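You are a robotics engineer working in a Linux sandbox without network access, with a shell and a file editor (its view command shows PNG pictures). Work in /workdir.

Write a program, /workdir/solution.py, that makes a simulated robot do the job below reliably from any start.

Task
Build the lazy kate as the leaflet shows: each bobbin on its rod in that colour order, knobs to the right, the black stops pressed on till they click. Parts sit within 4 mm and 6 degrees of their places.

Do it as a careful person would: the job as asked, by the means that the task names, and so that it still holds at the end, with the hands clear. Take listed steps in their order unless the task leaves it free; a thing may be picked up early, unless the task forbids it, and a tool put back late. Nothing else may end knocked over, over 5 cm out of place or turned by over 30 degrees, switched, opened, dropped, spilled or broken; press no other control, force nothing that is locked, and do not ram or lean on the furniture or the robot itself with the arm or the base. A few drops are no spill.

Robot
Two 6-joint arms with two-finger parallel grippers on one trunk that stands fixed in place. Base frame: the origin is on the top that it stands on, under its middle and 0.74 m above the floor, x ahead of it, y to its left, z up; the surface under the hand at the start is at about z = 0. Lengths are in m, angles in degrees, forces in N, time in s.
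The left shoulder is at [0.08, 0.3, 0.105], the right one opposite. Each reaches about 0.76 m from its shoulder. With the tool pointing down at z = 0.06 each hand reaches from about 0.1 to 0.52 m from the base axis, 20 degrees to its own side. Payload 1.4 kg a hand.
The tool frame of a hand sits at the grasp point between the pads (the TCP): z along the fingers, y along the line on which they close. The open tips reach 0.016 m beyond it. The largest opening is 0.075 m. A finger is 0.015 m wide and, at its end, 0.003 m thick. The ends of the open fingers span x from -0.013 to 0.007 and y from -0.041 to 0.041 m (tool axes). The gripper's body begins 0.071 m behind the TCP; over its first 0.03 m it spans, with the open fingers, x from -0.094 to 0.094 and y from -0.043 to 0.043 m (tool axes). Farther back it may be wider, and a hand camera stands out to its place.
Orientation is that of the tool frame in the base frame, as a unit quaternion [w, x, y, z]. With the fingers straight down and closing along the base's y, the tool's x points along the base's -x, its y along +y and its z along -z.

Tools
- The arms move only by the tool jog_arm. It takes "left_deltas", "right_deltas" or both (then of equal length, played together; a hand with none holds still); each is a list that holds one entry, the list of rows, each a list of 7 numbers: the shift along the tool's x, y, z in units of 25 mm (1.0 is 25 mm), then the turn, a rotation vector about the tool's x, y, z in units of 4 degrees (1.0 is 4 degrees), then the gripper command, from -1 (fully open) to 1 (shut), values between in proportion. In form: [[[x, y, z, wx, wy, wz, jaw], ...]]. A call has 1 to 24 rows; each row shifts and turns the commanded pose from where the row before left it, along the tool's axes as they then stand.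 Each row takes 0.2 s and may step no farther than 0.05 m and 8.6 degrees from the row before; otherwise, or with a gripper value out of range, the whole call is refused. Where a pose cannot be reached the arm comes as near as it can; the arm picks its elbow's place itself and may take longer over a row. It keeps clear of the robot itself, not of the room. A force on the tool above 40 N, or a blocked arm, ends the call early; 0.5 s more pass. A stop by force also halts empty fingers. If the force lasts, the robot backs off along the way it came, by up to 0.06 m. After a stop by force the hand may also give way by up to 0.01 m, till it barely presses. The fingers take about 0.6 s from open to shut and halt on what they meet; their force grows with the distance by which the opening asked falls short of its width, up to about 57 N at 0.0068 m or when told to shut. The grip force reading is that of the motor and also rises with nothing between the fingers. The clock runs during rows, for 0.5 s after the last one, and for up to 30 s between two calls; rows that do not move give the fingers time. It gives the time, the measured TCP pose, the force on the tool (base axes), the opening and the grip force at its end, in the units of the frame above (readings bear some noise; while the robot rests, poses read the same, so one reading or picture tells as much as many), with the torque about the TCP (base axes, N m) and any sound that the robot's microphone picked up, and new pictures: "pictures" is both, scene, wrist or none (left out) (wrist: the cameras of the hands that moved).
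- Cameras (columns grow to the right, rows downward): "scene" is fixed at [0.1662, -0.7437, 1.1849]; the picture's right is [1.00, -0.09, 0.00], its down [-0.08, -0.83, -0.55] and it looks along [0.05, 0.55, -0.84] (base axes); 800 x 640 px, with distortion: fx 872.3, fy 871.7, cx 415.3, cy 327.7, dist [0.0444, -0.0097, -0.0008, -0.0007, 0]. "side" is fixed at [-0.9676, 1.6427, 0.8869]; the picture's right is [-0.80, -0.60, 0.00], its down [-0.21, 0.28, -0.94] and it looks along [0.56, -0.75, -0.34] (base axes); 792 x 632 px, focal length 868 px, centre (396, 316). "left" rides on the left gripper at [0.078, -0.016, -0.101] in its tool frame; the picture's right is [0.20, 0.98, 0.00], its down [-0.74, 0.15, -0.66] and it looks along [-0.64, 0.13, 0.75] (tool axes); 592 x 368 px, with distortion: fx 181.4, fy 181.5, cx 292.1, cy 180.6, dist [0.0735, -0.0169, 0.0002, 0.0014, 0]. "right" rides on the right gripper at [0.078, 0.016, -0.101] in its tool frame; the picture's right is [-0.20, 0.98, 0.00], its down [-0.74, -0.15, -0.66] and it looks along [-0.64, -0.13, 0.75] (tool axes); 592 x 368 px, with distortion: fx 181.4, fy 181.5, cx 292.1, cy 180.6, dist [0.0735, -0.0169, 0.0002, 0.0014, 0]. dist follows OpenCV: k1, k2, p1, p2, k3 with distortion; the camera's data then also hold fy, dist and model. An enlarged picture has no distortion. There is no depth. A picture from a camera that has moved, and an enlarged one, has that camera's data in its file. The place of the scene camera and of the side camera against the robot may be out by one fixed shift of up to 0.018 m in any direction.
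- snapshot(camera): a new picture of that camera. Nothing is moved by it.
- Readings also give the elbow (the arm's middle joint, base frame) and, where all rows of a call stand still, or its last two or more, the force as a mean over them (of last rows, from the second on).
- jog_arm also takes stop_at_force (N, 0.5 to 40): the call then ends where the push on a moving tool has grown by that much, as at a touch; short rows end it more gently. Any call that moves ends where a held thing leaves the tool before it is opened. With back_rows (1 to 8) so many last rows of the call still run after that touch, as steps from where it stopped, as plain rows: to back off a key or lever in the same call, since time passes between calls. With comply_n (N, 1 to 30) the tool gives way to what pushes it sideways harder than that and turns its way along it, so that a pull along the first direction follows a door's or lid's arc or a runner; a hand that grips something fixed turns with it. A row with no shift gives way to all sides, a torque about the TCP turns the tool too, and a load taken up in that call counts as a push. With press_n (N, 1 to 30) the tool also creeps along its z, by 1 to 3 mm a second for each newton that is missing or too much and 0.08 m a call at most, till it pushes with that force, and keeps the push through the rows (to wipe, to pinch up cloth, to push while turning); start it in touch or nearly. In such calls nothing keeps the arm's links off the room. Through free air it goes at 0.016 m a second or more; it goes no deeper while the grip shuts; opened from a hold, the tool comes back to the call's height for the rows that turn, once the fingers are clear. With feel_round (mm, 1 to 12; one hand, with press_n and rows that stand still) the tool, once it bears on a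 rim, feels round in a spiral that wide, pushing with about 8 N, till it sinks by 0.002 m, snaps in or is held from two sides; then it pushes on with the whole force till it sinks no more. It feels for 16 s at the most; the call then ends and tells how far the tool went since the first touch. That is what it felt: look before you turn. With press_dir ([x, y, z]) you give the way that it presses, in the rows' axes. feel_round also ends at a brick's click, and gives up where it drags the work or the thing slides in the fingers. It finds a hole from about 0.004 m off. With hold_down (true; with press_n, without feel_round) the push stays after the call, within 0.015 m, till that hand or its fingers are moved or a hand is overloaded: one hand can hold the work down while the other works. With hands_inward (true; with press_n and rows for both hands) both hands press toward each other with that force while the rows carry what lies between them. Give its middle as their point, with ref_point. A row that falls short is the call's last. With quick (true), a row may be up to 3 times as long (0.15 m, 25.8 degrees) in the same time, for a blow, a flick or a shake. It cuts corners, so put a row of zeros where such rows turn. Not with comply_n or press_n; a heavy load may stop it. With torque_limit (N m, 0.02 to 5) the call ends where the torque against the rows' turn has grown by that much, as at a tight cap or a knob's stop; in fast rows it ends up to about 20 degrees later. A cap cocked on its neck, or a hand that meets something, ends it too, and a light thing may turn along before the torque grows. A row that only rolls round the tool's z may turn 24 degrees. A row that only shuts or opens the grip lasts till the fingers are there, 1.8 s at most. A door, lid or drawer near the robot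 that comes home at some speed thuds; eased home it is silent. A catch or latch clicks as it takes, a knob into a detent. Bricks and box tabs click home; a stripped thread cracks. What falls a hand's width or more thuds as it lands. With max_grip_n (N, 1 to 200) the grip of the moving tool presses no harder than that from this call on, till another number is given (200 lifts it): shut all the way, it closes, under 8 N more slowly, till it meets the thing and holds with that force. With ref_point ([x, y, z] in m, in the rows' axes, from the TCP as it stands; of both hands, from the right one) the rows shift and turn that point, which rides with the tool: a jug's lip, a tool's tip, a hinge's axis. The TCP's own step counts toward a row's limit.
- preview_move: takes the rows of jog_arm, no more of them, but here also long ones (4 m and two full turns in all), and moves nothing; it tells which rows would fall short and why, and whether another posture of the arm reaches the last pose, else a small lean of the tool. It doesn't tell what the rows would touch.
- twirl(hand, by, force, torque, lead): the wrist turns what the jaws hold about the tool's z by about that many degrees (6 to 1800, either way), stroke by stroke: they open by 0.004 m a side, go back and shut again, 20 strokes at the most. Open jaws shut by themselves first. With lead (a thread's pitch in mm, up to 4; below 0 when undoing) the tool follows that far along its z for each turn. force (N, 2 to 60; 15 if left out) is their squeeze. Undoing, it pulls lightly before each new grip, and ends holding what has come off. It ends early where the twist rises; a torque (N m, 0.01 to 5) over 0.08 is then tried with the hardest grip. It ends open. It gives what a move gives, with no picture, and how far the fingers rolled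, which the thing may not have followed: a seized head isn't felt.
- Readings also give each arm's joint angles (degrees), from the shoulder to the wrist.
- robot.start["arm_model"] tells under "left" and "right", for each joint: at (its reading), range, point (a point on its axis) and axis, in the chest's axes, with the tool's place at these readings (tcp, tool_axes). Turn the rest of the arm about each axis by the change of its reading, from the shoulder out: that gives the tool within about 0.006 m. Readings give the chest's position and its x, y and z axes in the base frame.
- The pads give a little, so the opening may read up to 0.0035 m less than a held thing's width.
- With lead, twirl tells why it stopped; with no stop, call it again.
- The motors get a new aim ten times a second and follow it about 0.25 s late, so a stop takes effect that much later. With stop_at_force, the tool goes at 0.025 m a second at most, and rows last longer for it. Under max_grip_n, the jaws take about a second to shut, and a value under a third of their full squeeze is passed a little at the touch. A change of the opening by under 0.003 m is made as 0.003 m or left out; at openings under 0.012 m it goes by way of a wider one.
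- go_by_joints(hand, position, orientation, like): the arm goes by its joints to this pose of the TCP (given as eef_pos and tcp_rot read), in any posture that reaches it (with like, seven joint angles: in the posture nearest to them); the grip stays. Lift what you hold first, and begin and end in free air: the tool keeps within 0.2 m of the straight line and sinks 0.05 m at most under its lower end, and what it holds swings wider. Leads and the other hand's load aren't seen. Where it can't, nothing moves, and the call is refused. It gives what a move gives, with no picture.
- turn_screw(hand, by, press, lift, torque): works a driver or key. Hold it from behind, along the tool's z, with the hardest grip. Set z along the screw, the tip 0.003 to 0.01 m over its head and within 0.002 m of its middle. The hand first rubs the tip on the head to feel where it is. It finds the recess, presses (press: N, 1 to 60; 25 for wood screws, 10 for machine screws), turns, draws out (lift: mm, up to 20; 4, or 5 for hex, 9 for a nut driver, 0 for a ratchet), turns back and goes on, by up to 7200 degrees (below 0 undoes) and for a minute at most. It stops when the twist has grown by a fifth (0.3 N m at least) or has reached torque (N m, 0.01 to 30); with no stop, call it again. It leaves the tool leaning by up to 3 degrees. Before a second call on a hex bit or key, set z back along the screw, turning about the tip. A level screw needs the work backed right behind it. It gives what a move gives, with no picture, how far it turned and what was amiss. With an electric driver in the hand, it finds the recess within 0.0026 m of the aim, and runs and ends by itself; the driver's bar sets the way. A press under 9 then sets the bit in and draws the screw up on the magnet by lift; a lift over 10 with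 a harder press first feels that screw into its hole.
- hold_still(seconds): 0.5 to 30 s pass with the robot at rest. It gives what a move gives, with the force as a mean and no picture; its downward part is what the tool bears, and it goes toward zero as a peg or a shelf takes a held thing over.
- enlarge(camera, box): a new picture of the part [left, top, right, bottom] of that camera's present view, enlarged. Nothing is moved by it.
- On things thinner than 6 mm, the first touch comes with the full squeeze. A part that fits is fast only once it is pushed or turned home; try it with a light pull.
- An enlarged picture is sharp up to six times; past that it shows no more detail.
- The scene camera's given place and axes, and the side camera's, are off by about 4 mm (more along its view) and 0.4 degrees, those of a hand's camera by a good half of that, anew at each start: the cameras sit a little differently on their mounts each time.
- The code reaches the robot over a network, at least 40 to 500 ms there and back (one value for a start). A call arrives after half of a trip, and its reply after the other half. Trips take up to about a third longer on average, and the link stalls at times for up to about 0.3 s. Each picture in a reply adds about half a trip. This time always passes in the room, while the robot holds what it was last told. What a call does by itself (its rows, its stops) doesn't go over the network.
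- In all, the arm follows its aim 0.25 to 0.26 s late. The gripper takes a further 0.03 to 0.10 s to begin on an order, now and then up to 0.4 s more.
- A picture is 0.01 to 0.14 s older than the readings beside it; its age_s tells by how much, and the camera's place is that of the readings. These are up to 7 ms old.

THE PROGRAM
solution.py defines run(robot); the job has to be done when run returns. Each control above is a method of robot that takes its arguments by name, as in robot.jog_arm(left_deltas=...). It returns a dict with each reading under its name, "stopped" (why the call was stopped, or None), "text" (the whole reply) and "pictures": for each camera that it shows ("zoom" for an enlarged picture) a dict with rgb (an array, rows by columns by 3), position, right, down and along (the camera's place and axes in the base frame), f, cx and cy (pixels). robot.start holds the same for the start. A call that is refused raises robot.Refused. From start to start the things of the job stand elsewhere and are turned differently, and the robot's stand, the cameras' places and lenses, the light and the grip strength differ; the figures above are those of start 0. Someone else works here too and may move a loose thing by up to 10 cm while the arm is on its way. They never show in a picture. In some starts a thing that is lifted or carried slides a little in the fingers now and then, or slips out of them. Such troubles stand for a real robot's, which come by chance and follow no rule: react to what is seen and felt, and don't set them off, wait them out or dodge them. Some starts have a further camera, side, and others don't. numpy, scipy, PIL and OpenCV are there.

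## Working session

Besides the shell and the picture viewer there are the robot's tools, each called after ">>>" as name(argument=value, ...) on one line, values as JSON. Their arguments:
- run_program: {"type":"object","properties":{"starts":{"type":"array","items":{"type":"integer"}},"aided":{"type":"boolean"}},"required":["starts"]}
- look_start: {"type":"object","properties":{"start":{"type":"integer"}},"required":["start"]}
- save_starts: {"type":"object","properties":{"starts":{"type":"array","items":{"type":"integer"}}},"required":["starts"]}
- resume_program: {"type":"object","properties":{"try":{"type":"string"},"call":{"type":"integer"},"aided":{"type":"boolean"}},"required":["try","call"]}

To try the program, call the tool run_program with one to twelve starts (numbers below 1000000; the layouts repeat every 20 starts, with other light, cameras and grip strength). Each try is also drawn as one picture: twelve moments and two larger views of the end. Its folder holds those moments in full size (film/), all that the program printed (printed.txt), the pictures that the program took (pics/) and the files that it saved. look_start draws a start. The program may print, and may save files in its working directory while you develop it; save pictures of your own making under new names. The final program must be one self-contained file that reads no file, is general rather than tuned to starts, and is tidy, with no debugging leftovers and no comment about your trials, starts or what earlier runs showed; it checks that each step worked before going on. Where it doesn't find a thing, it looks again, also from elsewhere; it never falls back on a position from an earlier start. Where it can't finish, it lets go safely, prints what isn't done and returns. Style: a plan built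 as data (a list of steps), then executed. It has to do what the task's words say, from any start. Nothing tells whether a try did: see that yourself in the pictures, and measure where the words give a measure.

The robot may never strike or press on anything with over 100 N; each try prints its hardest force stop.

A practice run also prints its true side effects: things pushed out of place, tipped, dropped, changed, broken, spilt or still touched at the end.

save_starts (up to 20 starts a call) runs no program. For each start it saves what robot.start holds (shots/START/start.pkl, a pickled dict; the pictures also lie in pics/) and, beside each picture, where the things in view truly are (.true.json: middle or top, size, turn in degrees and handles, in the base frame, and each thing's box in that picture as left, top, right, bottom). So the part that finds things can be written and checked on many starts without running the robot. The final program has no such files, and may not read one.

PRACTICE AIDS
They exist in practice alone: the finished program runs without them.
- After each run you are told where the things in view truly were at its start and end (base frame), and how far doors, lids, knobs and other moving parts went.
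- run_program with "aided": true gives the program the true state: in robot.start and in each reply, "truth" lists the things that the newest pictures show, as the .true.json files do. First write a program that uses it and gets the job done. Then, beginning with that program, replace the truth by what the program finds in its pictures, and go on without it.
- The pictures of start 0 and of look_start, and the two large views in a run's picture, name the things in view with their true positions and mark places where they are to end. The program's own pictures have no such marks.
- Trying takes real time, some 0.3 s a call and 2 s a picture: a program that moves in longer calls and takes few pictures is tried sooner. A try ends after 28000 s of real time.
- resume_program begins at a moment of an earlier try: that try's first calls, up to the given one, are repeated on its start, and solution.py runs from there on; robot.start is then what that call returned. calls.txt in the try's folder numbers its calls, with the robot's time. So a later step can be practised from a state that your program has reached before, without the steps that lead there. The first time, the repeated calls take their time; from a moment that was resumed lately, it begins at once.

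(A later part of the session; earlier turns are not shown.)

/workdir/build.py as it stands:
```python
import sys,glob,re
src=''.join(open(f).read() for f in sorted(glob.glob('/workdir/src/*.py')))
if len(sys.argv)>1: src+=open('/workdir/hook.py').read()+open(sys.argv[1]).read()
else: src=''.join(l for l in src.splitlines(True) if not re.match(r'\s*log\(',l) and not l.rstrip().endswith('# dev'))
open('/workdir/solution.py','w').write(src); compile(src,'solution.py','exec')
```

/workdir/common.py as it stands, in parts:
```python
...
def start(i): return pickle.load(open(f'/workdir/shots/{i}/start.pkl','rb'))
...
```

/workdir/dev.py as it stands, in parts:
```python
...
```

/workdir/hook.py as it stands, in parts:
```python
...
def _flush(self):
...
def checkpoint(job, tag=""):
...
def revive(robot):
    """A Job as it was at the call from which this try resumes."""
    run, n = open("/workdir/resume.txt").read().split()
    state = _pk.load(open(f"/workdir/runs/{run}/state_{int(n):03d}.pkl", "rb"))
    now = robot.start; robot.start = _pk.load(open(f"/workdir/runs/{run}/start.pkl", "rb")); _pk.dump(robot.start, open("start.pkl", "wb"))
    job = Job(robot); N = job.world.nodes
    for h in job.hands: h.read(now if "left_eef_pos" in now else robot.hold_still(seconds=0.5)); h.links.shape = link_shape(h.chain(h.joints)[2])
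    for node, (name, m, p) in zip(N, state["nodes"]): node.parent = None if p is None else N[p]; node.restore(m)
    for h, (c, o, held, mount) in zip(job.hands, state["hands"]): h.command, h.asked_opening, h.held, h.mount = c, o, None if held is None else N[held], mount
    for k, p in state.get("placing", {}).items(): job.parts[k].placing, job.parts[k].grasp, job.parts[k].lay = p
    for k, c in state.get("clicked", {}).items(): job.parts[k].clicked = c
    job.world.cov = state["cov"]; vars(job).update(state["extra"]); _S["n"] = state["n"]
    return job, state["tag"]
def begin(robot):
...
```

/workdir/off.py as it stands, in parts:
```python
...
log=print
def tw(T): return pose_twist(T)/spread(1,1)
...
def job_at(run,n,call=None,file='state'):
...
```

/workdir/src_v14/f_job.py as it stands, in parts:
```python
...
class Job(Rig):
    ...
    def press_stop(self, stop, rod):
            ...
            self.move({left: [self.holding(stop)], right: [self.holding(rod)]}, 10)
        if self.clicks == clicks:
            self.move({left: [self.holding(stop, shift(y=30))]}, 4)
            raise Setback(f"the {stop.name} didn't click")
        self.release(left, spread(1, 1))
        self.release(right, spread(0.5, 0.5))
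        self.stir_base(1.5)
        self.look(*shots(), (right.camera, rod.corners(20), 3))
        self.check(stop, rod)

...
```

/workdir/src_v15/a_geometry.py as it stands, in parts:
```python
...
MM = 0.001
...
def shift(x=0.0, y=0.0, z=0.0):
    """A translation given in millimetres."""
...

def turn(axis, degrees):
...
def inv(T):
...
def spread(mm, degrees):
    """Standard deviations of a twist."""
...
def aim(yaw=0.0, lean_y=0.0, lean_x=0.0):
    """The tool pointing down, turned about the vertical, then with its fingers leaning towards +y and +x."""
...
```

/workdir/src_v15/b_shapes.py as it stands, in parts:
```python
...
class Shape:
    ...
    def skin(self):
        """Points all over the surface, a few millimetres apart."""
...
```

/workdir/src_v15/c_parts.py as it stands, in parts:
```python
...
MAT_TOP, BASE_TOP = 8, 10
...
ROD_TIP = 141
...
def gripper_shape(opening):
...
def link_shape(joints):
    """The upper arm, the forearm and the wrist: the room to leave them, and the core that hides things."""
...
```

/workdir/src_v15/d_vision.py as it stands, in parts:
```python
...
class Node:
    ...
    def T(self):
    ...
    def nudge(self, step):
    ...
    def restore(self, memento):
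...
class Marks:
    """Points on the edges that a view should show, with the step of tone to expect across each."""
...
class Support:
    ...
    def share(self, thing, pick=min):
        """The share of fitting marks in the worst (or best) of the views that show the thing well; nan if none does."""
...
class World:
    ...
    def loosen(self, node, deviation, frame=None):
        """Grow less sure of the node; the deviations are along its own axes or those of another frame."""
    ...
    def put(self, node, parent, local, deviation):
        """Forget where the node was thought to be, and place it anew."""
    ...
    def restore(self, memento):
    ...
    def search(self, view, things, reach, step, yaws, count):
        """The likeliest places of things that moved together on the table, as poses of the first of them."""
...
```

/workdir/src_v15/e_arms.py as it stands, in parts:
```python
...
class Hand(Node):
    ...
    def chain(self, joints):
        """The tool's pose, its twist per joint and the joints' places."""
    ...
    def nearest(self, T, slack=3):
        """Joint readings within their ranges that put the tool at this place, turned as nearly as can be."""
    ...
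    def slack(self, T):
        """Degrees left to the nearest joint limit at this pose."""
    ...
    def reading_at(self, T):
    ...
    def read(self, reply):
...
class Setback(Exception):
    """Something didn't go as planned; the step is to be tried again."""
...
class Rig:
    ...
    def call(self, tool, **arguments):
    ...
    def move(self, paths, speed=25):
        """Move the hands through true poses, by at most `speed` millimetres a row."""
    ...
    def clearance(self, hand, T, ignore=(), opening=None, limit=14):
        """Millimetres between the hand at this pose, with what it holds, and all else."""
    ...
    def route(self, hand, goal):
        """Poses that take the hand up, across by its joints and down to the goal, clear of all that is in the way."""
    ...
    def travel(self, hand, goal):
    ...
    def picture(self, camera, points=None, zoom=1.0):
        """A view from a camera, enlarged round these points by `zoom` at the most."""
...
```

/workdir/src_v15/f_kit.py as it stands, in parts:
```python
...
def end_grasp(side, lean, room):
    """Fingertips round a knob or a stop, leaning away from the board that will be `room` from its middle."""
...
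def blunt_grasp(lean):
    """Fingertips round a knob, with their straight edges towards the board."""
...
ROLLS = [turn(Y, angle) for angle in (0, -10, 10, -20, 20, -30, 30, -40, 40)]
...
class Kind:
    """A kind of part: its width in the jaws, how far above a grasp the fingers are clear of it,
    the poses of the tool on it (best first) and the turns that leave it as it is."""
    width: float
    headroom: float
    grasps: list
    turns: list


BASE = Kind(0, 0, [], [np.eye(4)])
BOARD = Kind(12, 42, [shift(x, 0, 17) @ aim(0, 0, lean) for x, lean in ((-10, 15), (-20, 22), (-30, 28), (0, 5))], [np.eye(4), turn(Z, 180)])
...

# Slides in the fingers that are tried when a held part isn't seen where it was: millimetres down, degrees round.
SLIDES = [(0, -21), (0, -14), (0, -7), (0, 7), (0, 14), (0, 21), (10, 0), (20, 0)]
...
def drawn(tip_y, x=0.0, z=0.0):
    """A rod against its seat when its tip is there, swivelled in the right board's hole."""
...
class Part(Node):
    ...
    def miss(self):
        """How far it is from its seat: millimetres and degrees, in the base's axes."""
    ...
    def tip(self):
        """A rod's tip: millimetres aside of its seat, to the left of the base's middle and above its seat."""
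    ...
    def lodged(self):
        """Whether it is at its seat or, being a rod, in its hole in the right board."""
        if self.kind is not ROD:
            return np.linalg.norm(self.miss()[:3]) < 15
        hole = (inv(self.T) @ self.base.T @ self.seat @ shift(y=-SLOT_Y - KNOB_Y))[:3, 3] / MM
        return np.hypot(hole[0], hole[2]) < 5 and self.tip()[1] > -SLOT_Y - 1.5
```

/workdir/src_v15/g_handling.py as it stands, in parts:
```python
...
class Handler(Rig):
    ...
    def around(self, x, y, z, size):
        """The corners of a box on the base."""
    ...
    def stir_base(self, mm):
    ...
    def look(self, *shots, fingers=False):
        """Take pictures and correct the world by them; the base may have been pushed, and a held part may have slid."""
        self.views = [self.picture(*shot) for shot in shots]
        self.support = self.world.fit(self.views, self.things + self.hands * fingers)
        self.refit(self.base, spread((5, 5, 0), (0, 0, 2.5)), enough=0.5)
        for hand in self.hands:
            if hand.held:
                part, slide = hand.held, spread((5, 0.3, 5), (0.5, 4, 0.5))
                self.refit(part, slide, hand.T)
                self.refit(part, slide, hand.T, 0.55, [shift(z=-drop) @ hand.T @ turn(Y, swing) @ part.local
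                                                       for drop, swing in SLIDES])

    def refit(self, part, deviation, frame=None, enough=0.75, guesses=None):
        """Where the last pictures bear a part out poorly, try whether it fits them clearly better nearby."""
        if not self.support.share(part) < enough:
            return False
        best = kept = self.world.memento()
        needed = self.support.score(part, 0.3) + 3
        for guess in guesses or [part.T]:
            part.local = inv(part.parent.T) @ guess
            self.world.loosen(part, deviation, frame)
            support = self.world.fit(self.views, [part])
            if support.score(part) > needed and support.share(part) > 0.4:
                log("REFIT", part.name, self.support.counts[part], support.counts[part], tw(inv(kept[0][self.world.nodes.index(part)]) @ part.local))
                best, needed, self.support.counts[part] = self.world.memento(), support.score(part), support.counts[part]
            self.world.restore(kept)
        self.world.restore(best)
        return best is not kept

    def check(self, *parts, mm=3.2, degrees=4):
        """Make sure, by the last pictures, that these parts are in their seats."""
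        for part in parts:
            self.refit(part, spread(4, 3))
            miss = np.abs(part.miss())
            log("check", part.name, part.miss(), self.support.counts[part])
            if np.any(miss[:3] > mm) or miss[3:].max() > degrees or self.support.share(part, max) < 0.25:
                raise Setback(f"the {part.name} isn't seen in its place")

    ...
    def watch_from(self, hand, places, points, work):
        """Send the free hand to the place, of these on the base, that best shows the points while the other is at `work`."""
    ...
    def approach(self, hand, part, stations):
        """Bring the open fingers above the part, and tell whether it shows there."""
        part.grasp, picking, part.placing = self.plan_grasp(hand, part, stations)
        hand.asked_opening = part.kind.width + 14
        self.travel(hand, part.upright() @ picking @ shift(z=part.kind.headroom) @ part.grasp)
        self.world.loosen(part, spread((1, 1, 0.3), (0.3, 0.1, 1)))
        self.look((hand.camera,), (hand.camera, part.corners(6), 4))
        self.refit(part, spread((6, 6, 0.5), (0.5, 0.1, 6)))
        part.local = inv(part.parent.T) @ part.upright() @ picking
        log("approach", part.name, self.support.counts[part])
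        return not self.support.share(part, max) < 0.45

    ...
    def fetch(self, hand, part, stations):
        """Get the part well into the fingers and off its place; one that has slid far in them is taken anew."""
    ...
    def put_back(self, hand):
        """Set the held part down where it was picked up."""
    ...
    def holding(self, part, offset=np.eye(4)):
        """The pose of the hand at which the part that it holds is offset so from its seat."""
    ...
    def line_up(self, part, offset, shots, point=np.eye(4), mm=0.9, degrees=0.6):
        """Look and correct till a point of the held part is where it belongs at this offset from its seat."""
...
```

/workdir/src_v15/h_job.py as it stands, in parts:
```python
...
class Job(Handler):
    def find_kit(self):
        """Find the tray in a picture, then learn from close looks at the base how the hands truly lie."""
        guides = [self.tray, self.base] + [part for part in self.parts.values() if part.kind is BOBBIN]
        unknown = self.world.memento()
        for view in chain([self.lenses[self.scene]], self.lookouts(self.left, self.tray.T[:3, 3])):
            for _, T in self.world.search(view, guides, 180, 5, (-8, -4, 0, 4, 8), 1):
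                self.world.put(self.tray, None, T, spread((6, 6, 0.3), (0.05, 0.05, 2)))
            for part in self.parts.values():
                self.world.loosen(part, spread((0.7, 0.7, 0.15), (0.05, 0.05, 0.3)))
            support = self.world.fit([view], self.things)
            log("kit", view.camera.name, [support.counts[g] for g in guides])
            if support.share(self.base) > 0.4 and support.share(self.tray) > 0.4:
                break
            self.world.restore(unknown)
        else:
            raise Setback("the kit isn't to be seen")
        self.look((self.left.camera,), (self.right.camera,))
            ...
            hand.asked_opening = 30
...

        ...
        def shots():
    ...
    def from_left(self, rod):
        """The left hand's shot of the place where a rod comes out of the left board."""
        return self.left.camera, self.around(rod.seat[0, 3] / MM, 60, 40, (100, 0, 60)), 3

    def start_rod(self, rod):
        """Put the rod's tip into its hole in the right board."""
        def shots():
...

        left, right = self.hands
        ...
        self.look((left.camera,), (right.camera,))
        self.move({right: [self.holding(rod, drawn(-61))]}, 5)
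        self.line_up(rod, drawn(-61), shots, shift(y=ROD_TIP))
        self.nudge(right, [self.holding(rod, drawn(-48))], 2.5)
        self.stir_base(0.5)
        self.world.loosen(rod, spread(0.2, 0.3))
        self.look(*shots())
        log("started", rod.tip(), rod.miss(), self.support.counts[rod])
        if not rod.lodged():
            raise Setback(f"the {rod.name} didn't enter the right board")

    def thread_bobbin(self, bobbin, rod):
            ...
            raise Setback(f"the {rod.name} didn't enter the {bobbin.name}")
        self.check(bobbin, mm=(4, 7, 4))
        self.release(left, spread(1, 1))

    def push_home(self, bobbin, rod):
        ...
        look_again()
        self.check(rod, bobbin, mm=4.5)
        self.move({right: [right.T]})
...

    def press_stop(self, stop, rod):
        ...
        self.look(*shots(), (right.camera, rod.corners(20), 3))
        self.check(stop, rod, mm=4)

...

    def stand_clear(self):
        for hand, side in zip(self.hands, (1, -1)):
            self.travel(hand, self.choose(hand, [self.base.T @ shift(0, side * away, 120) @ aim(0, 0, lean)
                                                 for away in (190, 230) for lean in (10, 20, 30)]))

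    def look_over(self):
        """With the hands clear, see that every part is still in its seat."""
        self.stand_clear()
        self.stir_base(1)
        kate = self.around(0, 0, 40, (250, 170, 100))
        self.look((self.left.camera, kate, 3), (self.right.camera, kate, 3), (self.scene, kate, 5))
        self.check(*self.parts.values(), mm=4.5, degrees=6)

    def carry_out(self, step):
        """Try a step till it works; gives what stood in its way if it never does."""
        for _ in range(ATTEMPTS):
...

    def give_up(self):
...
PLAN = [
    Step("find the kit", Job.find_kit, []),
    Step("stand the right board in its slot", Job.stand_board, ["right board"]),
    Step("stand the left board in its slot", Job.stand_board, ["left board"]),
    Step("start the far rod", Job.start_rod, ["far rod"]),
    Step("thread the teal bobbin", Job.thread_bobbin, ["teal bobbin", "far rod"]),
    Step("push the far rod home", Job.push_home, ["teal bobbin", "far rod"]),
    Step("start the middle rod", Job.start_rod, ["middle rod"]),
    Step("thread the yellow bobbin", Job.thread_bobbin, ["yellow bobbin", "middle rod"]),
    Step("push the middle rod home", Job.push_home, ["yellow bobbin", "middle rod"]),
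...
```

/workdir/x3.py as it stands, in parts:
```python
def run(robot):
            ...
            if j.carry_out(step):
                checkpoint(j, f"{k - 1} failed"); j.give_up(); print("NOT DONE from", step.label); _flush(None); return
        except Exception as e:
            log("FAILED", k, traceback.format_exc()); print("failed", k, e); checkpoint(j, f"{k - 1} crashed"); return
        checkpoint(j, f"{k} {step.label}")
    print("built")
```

View /workdir/view/s.png

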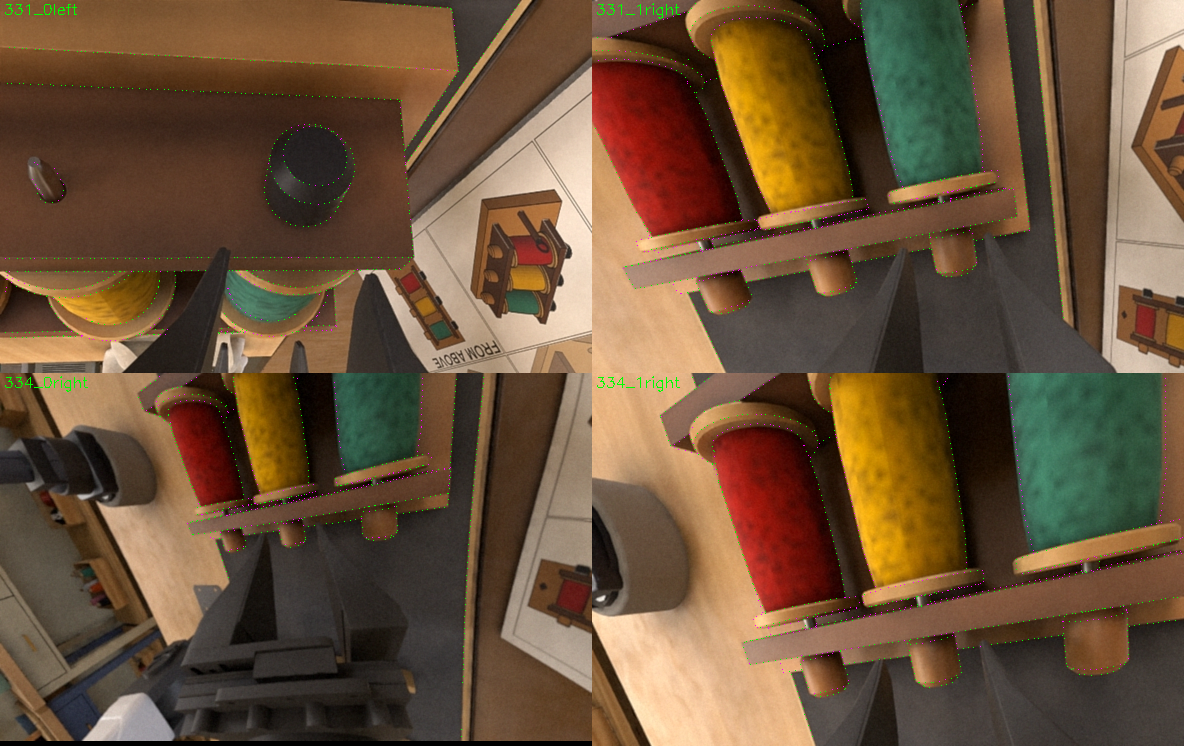

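```bash
cd /workdir && python3 - <<'E'
import re
def sub(f,a,b):
    s=open(f).read(); assert s.count(a)==1,(f,a,s.count(a)); open(f,'w').write(s.replace(a,b))
F,G,H,D='src/f_kit.py','src/g_handling.py','src/h_job.py','src/d_vision.py'
sub(F,'''    """A kind of part: its width in the jaws, how far above a grasp the fingers are clear of it,
    the poses of the tool on it (best first) and the turns that leave it as it is."""
    width: float
    headroom: float
''','''    """A kind of part: its width in the jaws, how far above a grasp the fingers are clear of it, how far off
    its seat it may seem, the poses of the tool on it (best first) and the turns that leave it as it is."""
    width: float
    headroom: float
    play: tuple
''')
s=open(F).read()
a=s.index('BASE = Kind'); b=s.index('# Slides in')
s=s[:a]+'''BASE = Kind(0, 0, (1, 1, 1, 1), [], [np.eye(4)])
BOARD = Kind(12, 42, (3.5, 3.5, 3.2, 4),
             [shift(x, 0, 17) @ aim(0, 0, lean) for x, lean in ((-10, 15), (-20, 22), (-30, 28), (0, 5))],
             [np.eye(4), turn(Z, 180)])
BOBBIN = Kind(44, 52, (4.5, 9, 5.5, 4), [shift(y=7) @ aim(-90, lean) for lean in (-33, -26, -18, -10)],
              ROLLS + [turn(Z, 180) @ roll for roll in ROLLS])
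ROD = Kind(22, 30, (4, 6, 4, 4),
           [end_grasp(-1, 25, 12), end_grasp(-1, 20, 12), blunt_grasp(24), blunt_grasp(18), end_grasp(-1, 15, 12),
            blunt_grasp(30)], ROLLS)
STOP = Kind(22, 30, (4, 6, 4, 5), [end_grasp(1, lean, 9.6) for lean in (38, 45, 30, 24)], ROLLS)
POST = Kind(12, 62, (3.5, 3.5, 4, 6), [shift(z=36) @ aim(-90, lean) @ shift(-1, 0, -16) for lean in (-20, -28, -10, 0)],
            [np.eye(4), turn(Z, 180)])

'''+s[b:]
open(F,'w').write(s)
sub(F,'np.hypot(hole[0], hole[2]) < 5 and','np.hypot(hole[0], hole[2]) < 8 and')
sub(G,'''    def check(self, *parts, mm=3.2, degrees=4):''','''    def check(self, *parts):''')
sub(G,'''            if np.any(miss[:3] > mm) or miss[3:].max() > degrees or self.support.share(part, max) < 0.25:''',
      '''            if np.any(np.r_[miss[:3], miss[3:].max()] > part.kind.play) or self.support.share(part, max) < 0.25:''')
sub(G,'''enough=0.5)
        for hand in self.hands:''','''enough=0.5)
        if self.support.share(self.base, max) < 0.3:
            self.follow_base()
        for hand in self.hands:''')
sub(G,'''    def refit(self,''','''    def follow_base(self):
        """Search for the base round its last place; if it shows clearly elsewhere, the step has to begin anew."""
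        self.views.append(self.picture(self.scene, self.base.T[:3, 3], 2))
        built = [self.base] + [part for part in self.parts.values() if part.parent is self.base]
        places = self.world.search(self.views[-1], built, 120, 3, range(-40, 41, 4), 3)
        if self.refit(self.base, spread((3, 3, 0), (0, 0, 3)), guesses=[T for _, T in places]):
            raise Setback("the base has been moved")

    def refit(self,''')
sub(G,'return not self.support.share(part, max) < 0.45','return not self.support.share(part, max) < 0.55')
sub(H,'''            if support.share(self.base) > 0.4 and support.share(self.tray) > 0.4:''','''            if support.share(self.tray) > 0.6:''')
sub(H,'''        self.move({right: [self.holding(rod, drawn(-61))]}, 5)
        self.line_up(rod, drawn(-61), shots, shift(y=ROD_TIP))
        self.nudge(right, [self.holding(rod, drawn(-48))], 2.5)
        self.stir_base(0.5)
        self.world.loosen(rod, spread(0.2, 0.3))
        self.look(*shots())
        log("started", rod.tip(), rod.miss(), self.support.counts[rod])
        if not rod.lodged():
            raise Setback(f"the {rod.name} didn't enter the right board")
''','''        for aside, above in ((0, 1.8), (0, 3.8), (1.5, 2), (-1.5, 2), (0, 0)):
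            offset = shift(aside, 0, above)
            self.move({right: [self.holding(rod, offset @ drawn(-61.5))]}, 5)
            self.line_up(rod, offset @ drawn(-61.5), shots, shift(y=ROD_TIP))
            self.nudge(right, [self.holding(rod, offset @ drawn(-49)), self.holding(rod, shift(z=0.5) @ drawn(-48))], 2.5)
            self.stir_base(0.5)
            self.world.loosen(rod, spread(0.2, 0.3))
            self.look(*shots())
            log("started", rod.tip(), rod.miss(), self.support.counts[rod])
            if rod.lodged():
                return
        raise Setback(f"the {rod.name} didn't enter the right board")
''')
sub(H,'''"""Put the rod's tip into its hole in the right board."""''','''"""Put the rod's tip into its hole in the right board, aiming high: the wrist dips when the tip meets the rim."""''')
sub(H,'self.check(bobbin, mm=(4, 7, 4))','self.check(bobbin)')
sub(H,'self.check(rod, bobbin, mm=4.5)','self.check(rod, bobbin)')
sub(H,'self.check(stop, rod, mm=4)','self.check(stop, rod)')
s=open(H).read()
a=s.index('    def stand_clear'); b=s.index('    def carry_out')
s=s[:a]+'''    def stand_clear(self):
        """Take the hands off to the sides, from where they see the whole kate."""
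        for hand, other, side in ((self.left, self.right, 1), (self.right, self.left, -1)):
            self.watch_from(hand, [shift(-30, side * 205, 110) @ aim(-side * yaw, -side * 15, lean)
                                   for yaw in (70, 50, 30) for lean in (0, 15, 25)],
                            self.around(-10, side * 35, 55, (200, 70, 20)), other.T)

    def look_over(self):
        """With the hands clear, see that every part is still in its seat."""
        self.stand_clear()
        self.stir_base(1)
        self.look(*((hand.camera, self.around(0, 0, 40, (250, 170, 100)), 3) for hand in self.hands))
        self.check(*self.parts.values())

'''+s[b:]
open(H,'w').write(s)
E
export OMP_NUM_THREADS=1 OPENBLAS_NUM_THREADS=1
cat > t8.py <<'E'
exec(open('off.py').read())
for run in sorted(glob.glob('runs/015_*')):
    run=run[5:]; n=[int(l.split()[2]) for l in open(f'runs/{run}/log.txt') if l.startswith('=== check') and 'plant' in l]
    if not n: continue
    j=job_at(run,n[0]); 
    def tr(hand,goal):
        j.route(hand,goal); hand.joints=hand.nearest(goal); hand.reading=hand.reading_at(goal); hand.restore(hand.errors); hand.shape=gripper_shape(5); hand.links.shape=link_shape(hand.chain(hand.joints)[2]); print('  ',hand.name,tw(inv(j.base.T)@goal),'slack %.0f'%hand.slack(goal),'clear %.0f'%j.clearance(hand,goal,limit=60),end='')
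    j.travel=tr; print(run,end=''); j.stand_clear(); print()
    for h in j.hands:
        m=Marks(j.world,j.lenses[h.camera],j.things,3,2); print('     ',{t.name:int((m.owner==i).sum()) for i,t in enumerate(j.things) if t.name.split()[-1] in('post','stop','rod')})
E
python3 t8.py
```

```text
015_start102   left [-30.  205.  110.   45.2 168.8 -22.2] slack 14 clear 60   right [ -30.  -205.   110.   -44.4  154.8   15. ] slack 28 clear 60
      {'far rod': 2, 'middle rod': 3, 'near rod': 4, 'far stop': 29, 'middle stop': 37, 'near stop': 50, 'post': 74}
      {'far rod': 34, 'middle rod': 48, 'near rod': 69, 'far stop': 0, 'middle stop': 0, 'near stop': 0, 'post': 75}
015_start103   left [-30.  205.  110.   45.2 168.8 -22.2] slack 18 clear 60   right [ -30.  -205.   110.   -44.4  154.8   15. ] slack 22 clear 60
      {'far rod': 2, 'middle rod': 3, 'near rod': 4, 'far stop': 29, 'middle stop': 37, 'near stop': 48, 'post': 73}
      {'far rod': 37, 'middle rod': 49, 'near rod': 70, 'far stop': 0, 'middle stop': 0, 'near stop': 0, 'post': 74}
015_start104   left [-30.  205.  110.   44.4 154.8 -15. ] slack 27 clear 60   right [ -30.  -205.   110.   -44.4  154.8   15. ] slack 31 clear 60
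      {'far rod': 2, 'middle rod': 2, 'near rod': 1, 'far stop': 29, 'middle stop': 39, 'near stop': 57, 'post': 71}
      {'far rod': 35, 'middle rod': 47, 'near rod': 67, 'far stop': 0, 'middle stop': 0, 'near stop': 0, 'post': 72}
015_start105   left [-30.  205.  110.   45.2 168.8 -22.2] slack 17 clear 60   right [ -30.  -205.   110.   -44.4  154.8   15. ] slack 30 clear 60
      {'far rod': 2, 'middle rod': 4, 'near rod': 4, 'far stop': 29, 'middle stop': 36, 'near stop': 48, 'post': 71}
      {'far rod': 35, 'middle rod': 47, 'near rod': 65, 'far stop': 0, 'middle stop': 0, 'near stop': 0, 'post': 69}
015_start106   left [-30.  205.  110.   44.4 154.8 -15. ] slack 27 clear 60   right [ -30.  -205.   110.   -44.4  154.8   15. ] slack 21 clear 60
      {'far rod': 1, 'middle rod': 2, 'near rod': 1, 'far stop': 28, 'middle stop': 38, 'near stop': 55, 'post': 70}
      {'far rod': 36, 'middle rod': 48, 'near rod': 69, 'far stop': 0, 'middle stop': 0, 'near stop': 0, 'post': 72}
015_start107   left [-30.  205.  110.   45.2 168.8 -22.2] slack 16 clear 60   right [ -30.  -205.   110.   -45.2  168.8   22.2] slack 16 clear 60
      {'far rod': 2, 'middle rod': 4, 'near rod': 5, 'far stop': 30, 'middle stop': 37, 'near stop': 49, 'post': 66}
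      {'far rod': 33, 'middle rod': 43, 'near rod': 58, 'far stop': 0, 'middle stop': 0, 'near stop': 0, 'post': 72}
015_start108   left [-30.  205.  110.   44.4 154.8 -15. ] slack 28 clear 60   right [ -30.  -205.   110.   -45.2  168.8   22.2] slack 17 clear 60
      {'far rod': 1, 'middle rod': 1, 'near rod': 0, 'far stop': 29, 'middle stop': 39, 'near stop': 57, 'post': 68}
      {'far rod': 34, 'middle rod': 46, 'near rod': 60, 'far stop': 0, 'middle stop': 0, 'near stop': 3, 'post': 75}
015_start109   left [-30.  205.  110.   44.4 154.8 -15. ] slack 23 clear 60   right [ -30.  -205.   110.   -44.4  154.8   15. ] slack 34 clear 60
      {'far rod': 2, 'middle rod': 2, 'near rod': 2, 'far stop': 29, 'middle stop': 38, 'near stop': 59, 'post': 73}
      {'far rod': 34, 'middle rod': 48, 'near rod': 67, 'far stop': 0, 'middle stop': 0, 'near stop': 0, 'post': 71}
015_start34   left [-30.  205.  110.   44.4 154.8 -15. ] slack 32 clear 60   right [ -30.  -205.   110.   -44.4  154.8   15. ] slack 23 clear 60
      {'far rod': 0, 'middle rod': 0, 'near rod': 2, 'far stop': 29, 'middle stop': 39, 'near stop': 56, 'post': 72}
      {'far rod': 34, 'middle rod': 47, 'near rod': 66, 'far stop': 0, 'middle stop': 0, 'near stop': 0, 'post': 71}
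015_start61   left [-30.  205.  110.   44.4 154.8 -15. ] slack 30 clear 60   right [ -30.  -205.   110.   -44.4  154.8   15. ] slack 21 clear 60
      {'far rod': 2, 'middle rod': 2, 'near rod': 2, 'far stop': 29, 'middle stop': 37, 'near stop': 55, 'post': 69}
      {'far rod': 35, 'middle rod': 48, 'near rod': 66, 'far stop': 0, 'middle stop': 0, 'near stop': 0, 'post': 71}
015_start74   left [-30.  205.  110.   45.2 168.8 -22.2] slack 19 clear 60   right [ -30.  -205.   110.   -44.4  154.8   15. ] slack 23 clear 60
      {'far rod': 3, 'middle rod': 4, 'near rod': 5, 'far stop': 30, 'middle stop': 37, 'near stop': 50, 'post': 74}
      {'far rod': 35, 'middle rod': 47, 'near rod': 66, 'far stop': 0, 'middle stop': 0, 'near stop': 0, 'post': 70}
```

```bash
cd /workdir && sed -i 's/if support.share(self.tray) > 0.6:/if support.share(self.tray) > 0.7:/' src/h_job.py && cat > x6.py <<'E'
def displace(j, hand, name, x, y, yaw, floor=MAT_TOP):
    part = j.parts[name]; was = part.local; lay = part.lay; back = hand.T
    j.fetch(hand, part, [np.eye(4)])
    part.lay = shift(x, y, floor - part.shape.skin[:, 2].min() / MM) @ turn(Z, yaw)
    j.put_back(hand); j.travel(hand, back)
    log("MISCHIEF moved", name, part.T[:3, 3] / MM)
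    j.world.put(part, j.tray, was, spread((0.7, 0.7, 0.15), (0.05, 0.05, 0.3))); part.lay = lay
def misbelieve(j, name, x, y, yaw):
    part = j.parts[name]; log("MISCHIEF belief", name, part.T[:3, 3] / MM); part.local = part.local @ shift(x, y, 0) @ turn(Z, yaw)
def drop_in_travel(j, name, share):
    """The fingers open for a moment part way along the next carry of this part."""
    route = j.route
    def once(hand, goal):
        path = route(hand, goal)
        if hand.held and hand.held.name == name:
            del j.route
            k = int(len(path) * share)
            if k: j.move({hand: path[:k]}, 28)
            log("MISCHIEF drop", name, hand.held.T[:3, 3] / MM)
            j.call("jog_arm", **{hand.name + "_deltas": [[[0, 0, 0, 0, 0, 0, 1 - 2 * (hand.held.kind.width + 14) / 75]] * 2]})
            return path[k:]
        return path
    j.route = once
def run(robot):
    import traceback
    j, tag = begin(robot)
    first = 0 if tag is None else int(tag.split()[0]) + 1
    side = j.base.T[1, 3]
    which = int(re.findall(r"\d+", _os.getcwd())[-1]) % 2 if "start" in _os.getcwd() else int(robot.start["left_eef_pos"][0] * 1e4) % 2
    log("cwd", _os.getcwd(), which)
    mischief = [{1: lambda: misbelieve(j, "base", 8, -60, 8), 4: lambda: misbelieve(j, "teal bobbin", 0, 0, 0),
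                 6: lambda: displace(j, j.right, "middle rod", -40, -340, 10, 20), 7: lambda: misbelieve(j, "base", -10, 40, -6),
                 12: lambda: displace(j, j.left, "far stop", -20, 225, 30), 15: lambda: displace(j, j.left, "post", 40, 225, 20)},
                {2: lambda: drop_in_travel(j, "left board", 0), 3: lambda: drop_in_travel(j, "far rod", 0.5), 7: lambda: drop_in_travel(j, "yellow bobbin", 0),
                 13: lambda: drop_in_travel(j, "middle stop", 0.2), 15: lambda: drop_in_travel(j, "post", 0)}][which]
    for k, step in enumerate(PLAN):
        if k < first: continue
        try:
            if k in mischief: mischief[k]()
            if j.carry_out(step):
                checkpoint(j, f"{k - 1} failed"); j.give_up(); print("NOT DONE from", step.label); _flush(None); return
        except Exception as e:
            log("FAILED", k, traceback.format_exc()); print("failed", k, e); checkpoint(j, f"{k - 1} crashed"); return
        checkpoint(j, f"{k} {step.label}")
    print("built")
E
python3 build.py x6.py && python3 fake.py 0 9 2>&1 | cut -c1-220 | tail -40
```

```text
start 0 [0.315, 0.005, 0.018]
   find_kit [] {'left': array([ 5., 14.]), 'right': array([ 6., 14.])} cpu 2.2 sim 13 calls 4 pics 8
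   stand_board ['right board:g0,0,0', ('push slack', 'left', 23)] {'left': array([14.,  6.]), 'right': array([20., 14.])} cpu 3.9 sim 46 calls 18 pics 21
   stand_board ['left board:g0,0,0', ('push slack', 'left', 33)] {'left': array([14.,  6.]), 'right': array([32., 14.])} cpu 5.1 sim 79 calls 31 pics 34
   start_rod ['far rod:g4,0,0'] {'right': array([3., 4.]), 'left': array([21., 14.])} cpu 2.8 sim 96 calls 39 pics 43
   thread_bobbin ['teal bobbin:g0,0,0', ('threaded', 10)] {'left': array([22.,  6.]), 'right': array([26., 14.])} cpu 3.3 sim 121 calls 51 pics 55
   push_home [] {'left': array([28., 10.]), 'right': array([19., -1.])} cpu 1.2 sim 133 calls 58 pics 61
   start_rod ['middle rod:g1,0,0'] {'right': array([6., 4.]), 'left': array([24., 14.])} cpu 3.0 sim 153 calls 66 pics 70
   thread_bobbin ['yellow bobbin:g0,0,0', ('threaded', 15)] {'left': array([22.,  6.]), 'right': array([31., 14.])} cpu 2.6 sim 178 calls 78 pics 82
   push_home [] {'left': array([32., 10.]), 'right': array([29., -0.])} cpu 0.9 sim 190 calls 85 pics 88
   start_rod ['near rod:g1,0,0'] {'right': array([8., 4.]), 'left': array([22., 14.])} cpu 2.2 sim 209 calls 93 pics 97
   thread_bobbin ['red bobbin:g0,0,0', ('threaded', 15)] {'left': array([18.,  6.]), 'right': array([31., 14.])} cpu 3.2 sim 235 calls 105 pics 109
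   push_home [] {'left': array([34., 11.]), 'right': array([32., -0.])} cpu 1.2 sim 247 calls 112 pics 115
   press_stop ['far rod:g1,0,0', 'far stop:g0,0,1', ('push slack', 'left', 46), ('push slack', 'right', 41)] {'right': array([23., -1.]), 'left': array([12.,  2.])} cpu 5.0 sim 275 calls 130 pics 126
   press_stop ['middle rod:g1,0,0', 'middle stop:g0,0,0', ('push slack', 'left', 44), ('push slack', 'right', 49)] {'right': array([23., -1.]), 'left': array([8., 2.])} cpu 4.1 sim 304 calls 148 pics 137
   press_stop ['near rod:g1,0,0', 'near stop:g2,0,0', ('push slack', 'left', 52), ('push slack', 'right', 55)] {'right': array([29., -1.]), 'left': array([6., 3.])} cpu 5.0 sim 332 calls 166 pics 148
   plant_post ['post:g0,0,0', ('push slack', 'left', 42)] {'left': array([5., 6.]), 'right': array([20., 10.])} cpu 4.4 sim 360 calls 180 pics 159
   look_over [] {'left': array([29., 10.]), 'right': array([14., 14.])} cpu 1.0 sim 365 calls 182 pics 161
start 9 [0.315, 0.105, 0.018]
   find_kit [] {'left': array([ 6., 14.]), 'right': array([ 5., 14.])} cpu 1.5 sim 14 calls 4 pics 8
   stand_board ['right board:g0,0,0', ('push slack', 'left', 33)] {'left': array([15.,  6.]), 'right': array([18., 14.])} cpu 3.9 sim 47 calls 18 pics 21
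   stand_board ['left board:g0,0,0', ('push slack', 'left', 37)] {'left': array([13.,  6.]), 'right': array([34., 14.])} cpu 4.0 sim 80 calls 31 pics 34
   start_rod ['far rod:g1,0,0'] {'right': array([11.,  4.]), 'left': array([25., 14.])} cpu 1.5 sim 97 calls 39 pics 43
   thread_bobbin ['teal bobbin:g0,0,0', ('threaded', 15)] {'left': array([9., 6.]), 'right': array([28., 14.])} cpu 2.7 sim 122 calls 51 pics 55
   push_home [] {'left': array([16.,  9.]), 'right': array([17., -0.])} cpu 0.7 sim 134 calls 58 pics 61
   start_rod ['middle rod:g1,0,0'] {'right': array([17.,  4.]), 'left': array([14., 14.])} cpu 1.6 sim 154 calls 66 pics 70
   thread_bobbin ['yellow bobbin:g0,0,0', ('threaded', 15)] {'left': array([3., 6.]), 'right': array([35., 14.])} cpu 2.5 sim 179 calls 78 pics 82
   push_home [] {'left': array([18.,  9.]), 'right': array([26., -0.])} cpu 1.3 sim 192 calls 85 pics 88
   start_rod ['near rod:g1,0,0'] {'right': array([15.,  4.]), 'left': array([16., 14.])} cpu 2.1 sim 212 calls 93 pics 97
   thread_bobbin ['red bobbin:g0,0,0', ('threaded', 15)] {'left': array([6., 6.]), 'right': array([38., 14.])} cpu 3.1 sim 239 calls 106 pics 109
   push_home [] {'left': array([16., 10.]), 'right': array([32., -0.])} cpu 0.9 sim 251 calls 113 pics 115
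   press_stop ['far rod:g1,0,0', 'far stop:g3,0,0', ('push slack', 'left', 34), ('push slack', 'right', 39)] {'right': array([17., -1.]), 'left': array([4., 2.])} cpu 3.4 sim 279 calls 131 pics 126
   press_stop ['middle rod:g1,0,0', 'middle stop:g3,2,0', ('push slack', 'left', 39), ('push slack', 'right', 50)] {'right': array([14., -1.]), 'left': array([3., 1.])} cpu 3.1 sim 307 calls 149 pics 137
   press_stop ['near rod:g1,0,0', 'near stop:g3,4,0', ('push slack', 'left', 42), ('push slack', 'right', 57)] {'right': array([24., -1.]), 'left': array([ 3., -1.])} cpu 2.9 sim 335 calls 167 pics 148
   plant_post ['post:g3,0,0', ('push slack', 'left', 27)] {'left': array([5., 6.]), 'right': array([32., 10.])} cpu 3.1 sim 363 calls 181 pics 159
   look_over [] {'left': array([12.,  8.]), 'right': array([27., 14.])} cpu 1.0 sim 368 calls 183 pics 161
```

```bash
cd /workdir && python3 - <<'E'
s=open('x6.py').read()
a=s.index('    side = j.base'); b=s.index('    mischief =')
s=s[:a]+s[b:]
s=s.replace('drop_in_travel(j, "post", 0)}][which]','drop_in_travel(j, "post", 0)}]')
s=s.replace('if k in mischief: mischief[k]()','mischief[int(j.tray.T[1, 3] > 0.02)].get(k, lambda: 0)()')
open('x6.py','w').write(s)
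E
python3 build.py x6.py
```

```text
(no output)
```

>>> run_program(starts=[0,9], aided=true)

```text
start 0: the program ran to its end; ended at 761 s after 476 calls; force stops 0; side effects: none; picture: runs/016_start0/film.png
truly, at the start (base frame, m): kate side board middle [0.317, 0.34, 0.039], turned -90.0 degrees; kate side board middle [0.317, 0.4, 0.039], turned -90.0 degrees; red plying bobbin middle [0.411, 0.17, 0.035], turned 0.0 degrees; bobbin rod middle [0.242, -0.308, 0.027], turned -178.0 degrees; yellow plying bobbin middle [0.231, 0.17, 0.035], turned 0.0 degrees; bobbin rod middle [0.317, -0.308, 0.027], turned -178.0 degrees; teal plying bobbin middle [0.321, 0.17, 0.035], turned 0.0 degrees; bobbin rod middle [0.392, -0.308, 0.027], turned -178.0 degrees; yarn guide post middle [0.407, 0.27, 0.054], turned -90.0 degrees; rod stop middle [0.219, 0.27, 0.019], turned 0.0 degrees; rod stop middle [0.274, 0.27, 0.019], turned 0.0 degrees; rod stop middle [0.329, 0.27, 0.019], turned 0.0 degrees; cream napkin middle [0.327, -0.542, 0.022], its own corners [[0.408, -0.472, 0.001], [0.369, -0.593, 0.001], [0.342, -0.657, 0.001], [0.297, -0.487, 0.045]], 24% lying open; lazy kate leaflet middle [0.605, -0.069, 0.133], turned -84.0 degrees; yellow t-shirt middle [0.286, 0.58, 0.032], its own corners (two of the hem, then the upper outer ends) [[0.29, 0.501, 0.001], [0.282, 0.573, 0.001], [0.384, 0.629, 0.001], [0.209, 0.525, 0.001]], the middle of its top edge [0.308, 0.664, 0.005], 20% lying open; lazy kate base middle [0.315, 0.005, 0.018], turned -90.0 degrees
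truly, at the end (base frame, m): kate side board middle [0.322, -0.044, 0.047], turned -91.0 degrees; kate side board middle [0.324, 0.058, 0.047], turned -91.0 degrees; red plying bobbin middle [0.255, 0.011, 0.057], turned -1.0 degrees; bobbin rod middle [0.391, -0.003, 0.059], turned 179.0 degrees; yellow plying bobbin middle [0.324, 0.007, 0.057], turned 179.0 degrees; bobbin rod middle [0.323, 0.001, 0.059], turned 179.0 degrees; teal plying bobbin middle [0.391, 0.004, 0.057], turned -1.0 degrees; bobbin rod middle [0.255, 0.004, 0.059], turned 179.0 degrees; yarn guide post middle [0.407, 0.27, 0.054], turned -90.0 degrees; rod stop middle [0.218, 0.27, 0.019], turned 2.0 degrees; rod stop middle [0.273, 0.27, 0.019], turned 2.0 degrees; rod stop middle [0.306, 0.224, 0.019], turned 14.0 degrees; lazy kate base middle [0.311, 0.007, 0.018], turned -91.0 degrees; lazy kate kit board middle [0.317, 0.005, 0.014], turned -90.0 degrees; lazy kate leaflet middle [0.605, -0.069, 0.133], turned -84.0 degrees; cream napkin middle [0.327, -0.542, 0.022], its own corners [[0.408, -0.472, 0.001], [0.369, -0.593, 0.001], [0.342, -0.657, 0.001], [0.297, -0.487, 0.045]], 24% lying open
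stand the right board in its slot: the base has been moved
thread the yellow bobbin: the base has been moved
press the far stop on: the far stop didn't click
press the far stop on: the far stop didn't click
press the far stop on: the far stop didn't click
press the far stop on: the far stop didn't click
press the far stop on: the far stop didn't click
NOT DONE from press the far stop on

start 9: the program ran to its end; ended at 495 s after 210 calls; force stops 1, the hardest at 43 N; side effects: none; picture: runs/016_start9/film.png
truly, at the start (base frame, m): kate side board middle [0.317, 0.44, 0.039], turned -90.0 degrees; kate side board middle [0.317, 0.5, 0.039], turned -90.0 degrees; red plying bobbin middle [0.411, 0.27, 0.035], turned 0.0 degrees; bobbin rod middle [0.242, -0.208, 0.027], turned -178.0 degrees; yellow plying bobbin middle [0.231, 0.27, 0.035], turned 0.0 degrees; bobbin rod middle [0.317, -0.208, 0.027], turned -178.0 degrees; teal plying bobbin middle [0.321, 0.27, 0.035], turned 0.0 degrees; bobbin rod middle [0.392, -0.208, 0.027], turned -178.0 degrees; yarn guide post middle [0.407, 0.37, 0.054], turned -90.0 degrees; rod stop middle [0.219, 0.37, 0.019], turned 0.0 degrees; rod stop middle [0.274, 0.37, 0.019], turned 0.0 degrees; rod stop middle [0.329, 0.37, 0.019], turned 0.0 degrees; cream napkin middle [0.327, -0.442, 0.022], its own corners [[0.408, -0.372, 0.001], [0.369, -0.493, 0.001], [0.342, -0.557, 0.001], [0.297, -0.387, 0.045]], 24% lying open; lazy kate base middle [0.315, 0.105, 0.018], turned -90.0 degrees; lazy kate kit board middle [0.317, 0.105, 0.014], turned -90.0 degrees; lazy kate leaflet middle [0.615, 0.065, 0.133], turned -101.0 degrees
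truly, at the end (base frame, m): kate side board middle [0.326, 0.025, 0.047], turned -86.0 degrees; kate side board middle [0.319, 0.128, 0.047], turned -86.0 degrees; red plying bobbin middle [0.411, 0.27, 0.035], turned 0.0 degrees; bobbin rod middle [0.385, 0.022, 0.081], turned -68.0 degrees; yellow plying bobbin middle [0.231, 0.27, 0.035], turned 0.0 degrees; bobbin rod middle [0.315, -0.207, 0.027], turned 180.0 degrees; teal plying bobbin middle [0.38, 0.078, 0.054], turned -176.0 degrees; bobbin rod middle [0.413, -0.186, 0.028], turned -160.0 degrees; yarn guide post middle [0.406, 0.375, 0.054], turned -104.0 degrees; rod stop middle [0.219, 0.37, 0.019], turned 1.0 degrees; rod stop middle [0.274, 0.37, 0.019], turned 1.0 degrees; rod stop middle [0.329, 0.37, 0.019], turned 1.0 degrees; lazy kate base middle [0.31, 0.076, 0.018], turned -86.0 degrees; lazy kate kit board middle [0.317, 0.105, 0.014], turned -90.0 degrees; cream napkin middle [0.327, -0.442, 0.022], its own corners [[0.408, -0.372, 0.001], [0.369, -0.493, 0.001], [0.342, -0.557, 0.001], [0.297, -0.387, 0.045]], 24% lying open; lazy kate leaflet middle [0.615, 0.065, 0.133], turned -101.0 degrees
stand the right board in its slot: the right board didn't find its slot
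start the far rod: the far rod slipped from the fingers
push the far rod home: the far rod isn't seen in its place
push the far rod home: the far rod isn't to be found within reach
push the far rod home: stopped in row 21 (right hand): the force on the tool passed its limit at 43 N (the readings are from after the stop) (hand on the other arm); the commanded pose is now the measured one
push the far rod home: the right hand didn't get to its goal
push the far rod home: the fingers missed the far rod
NOT DONE from push the far rod home
```

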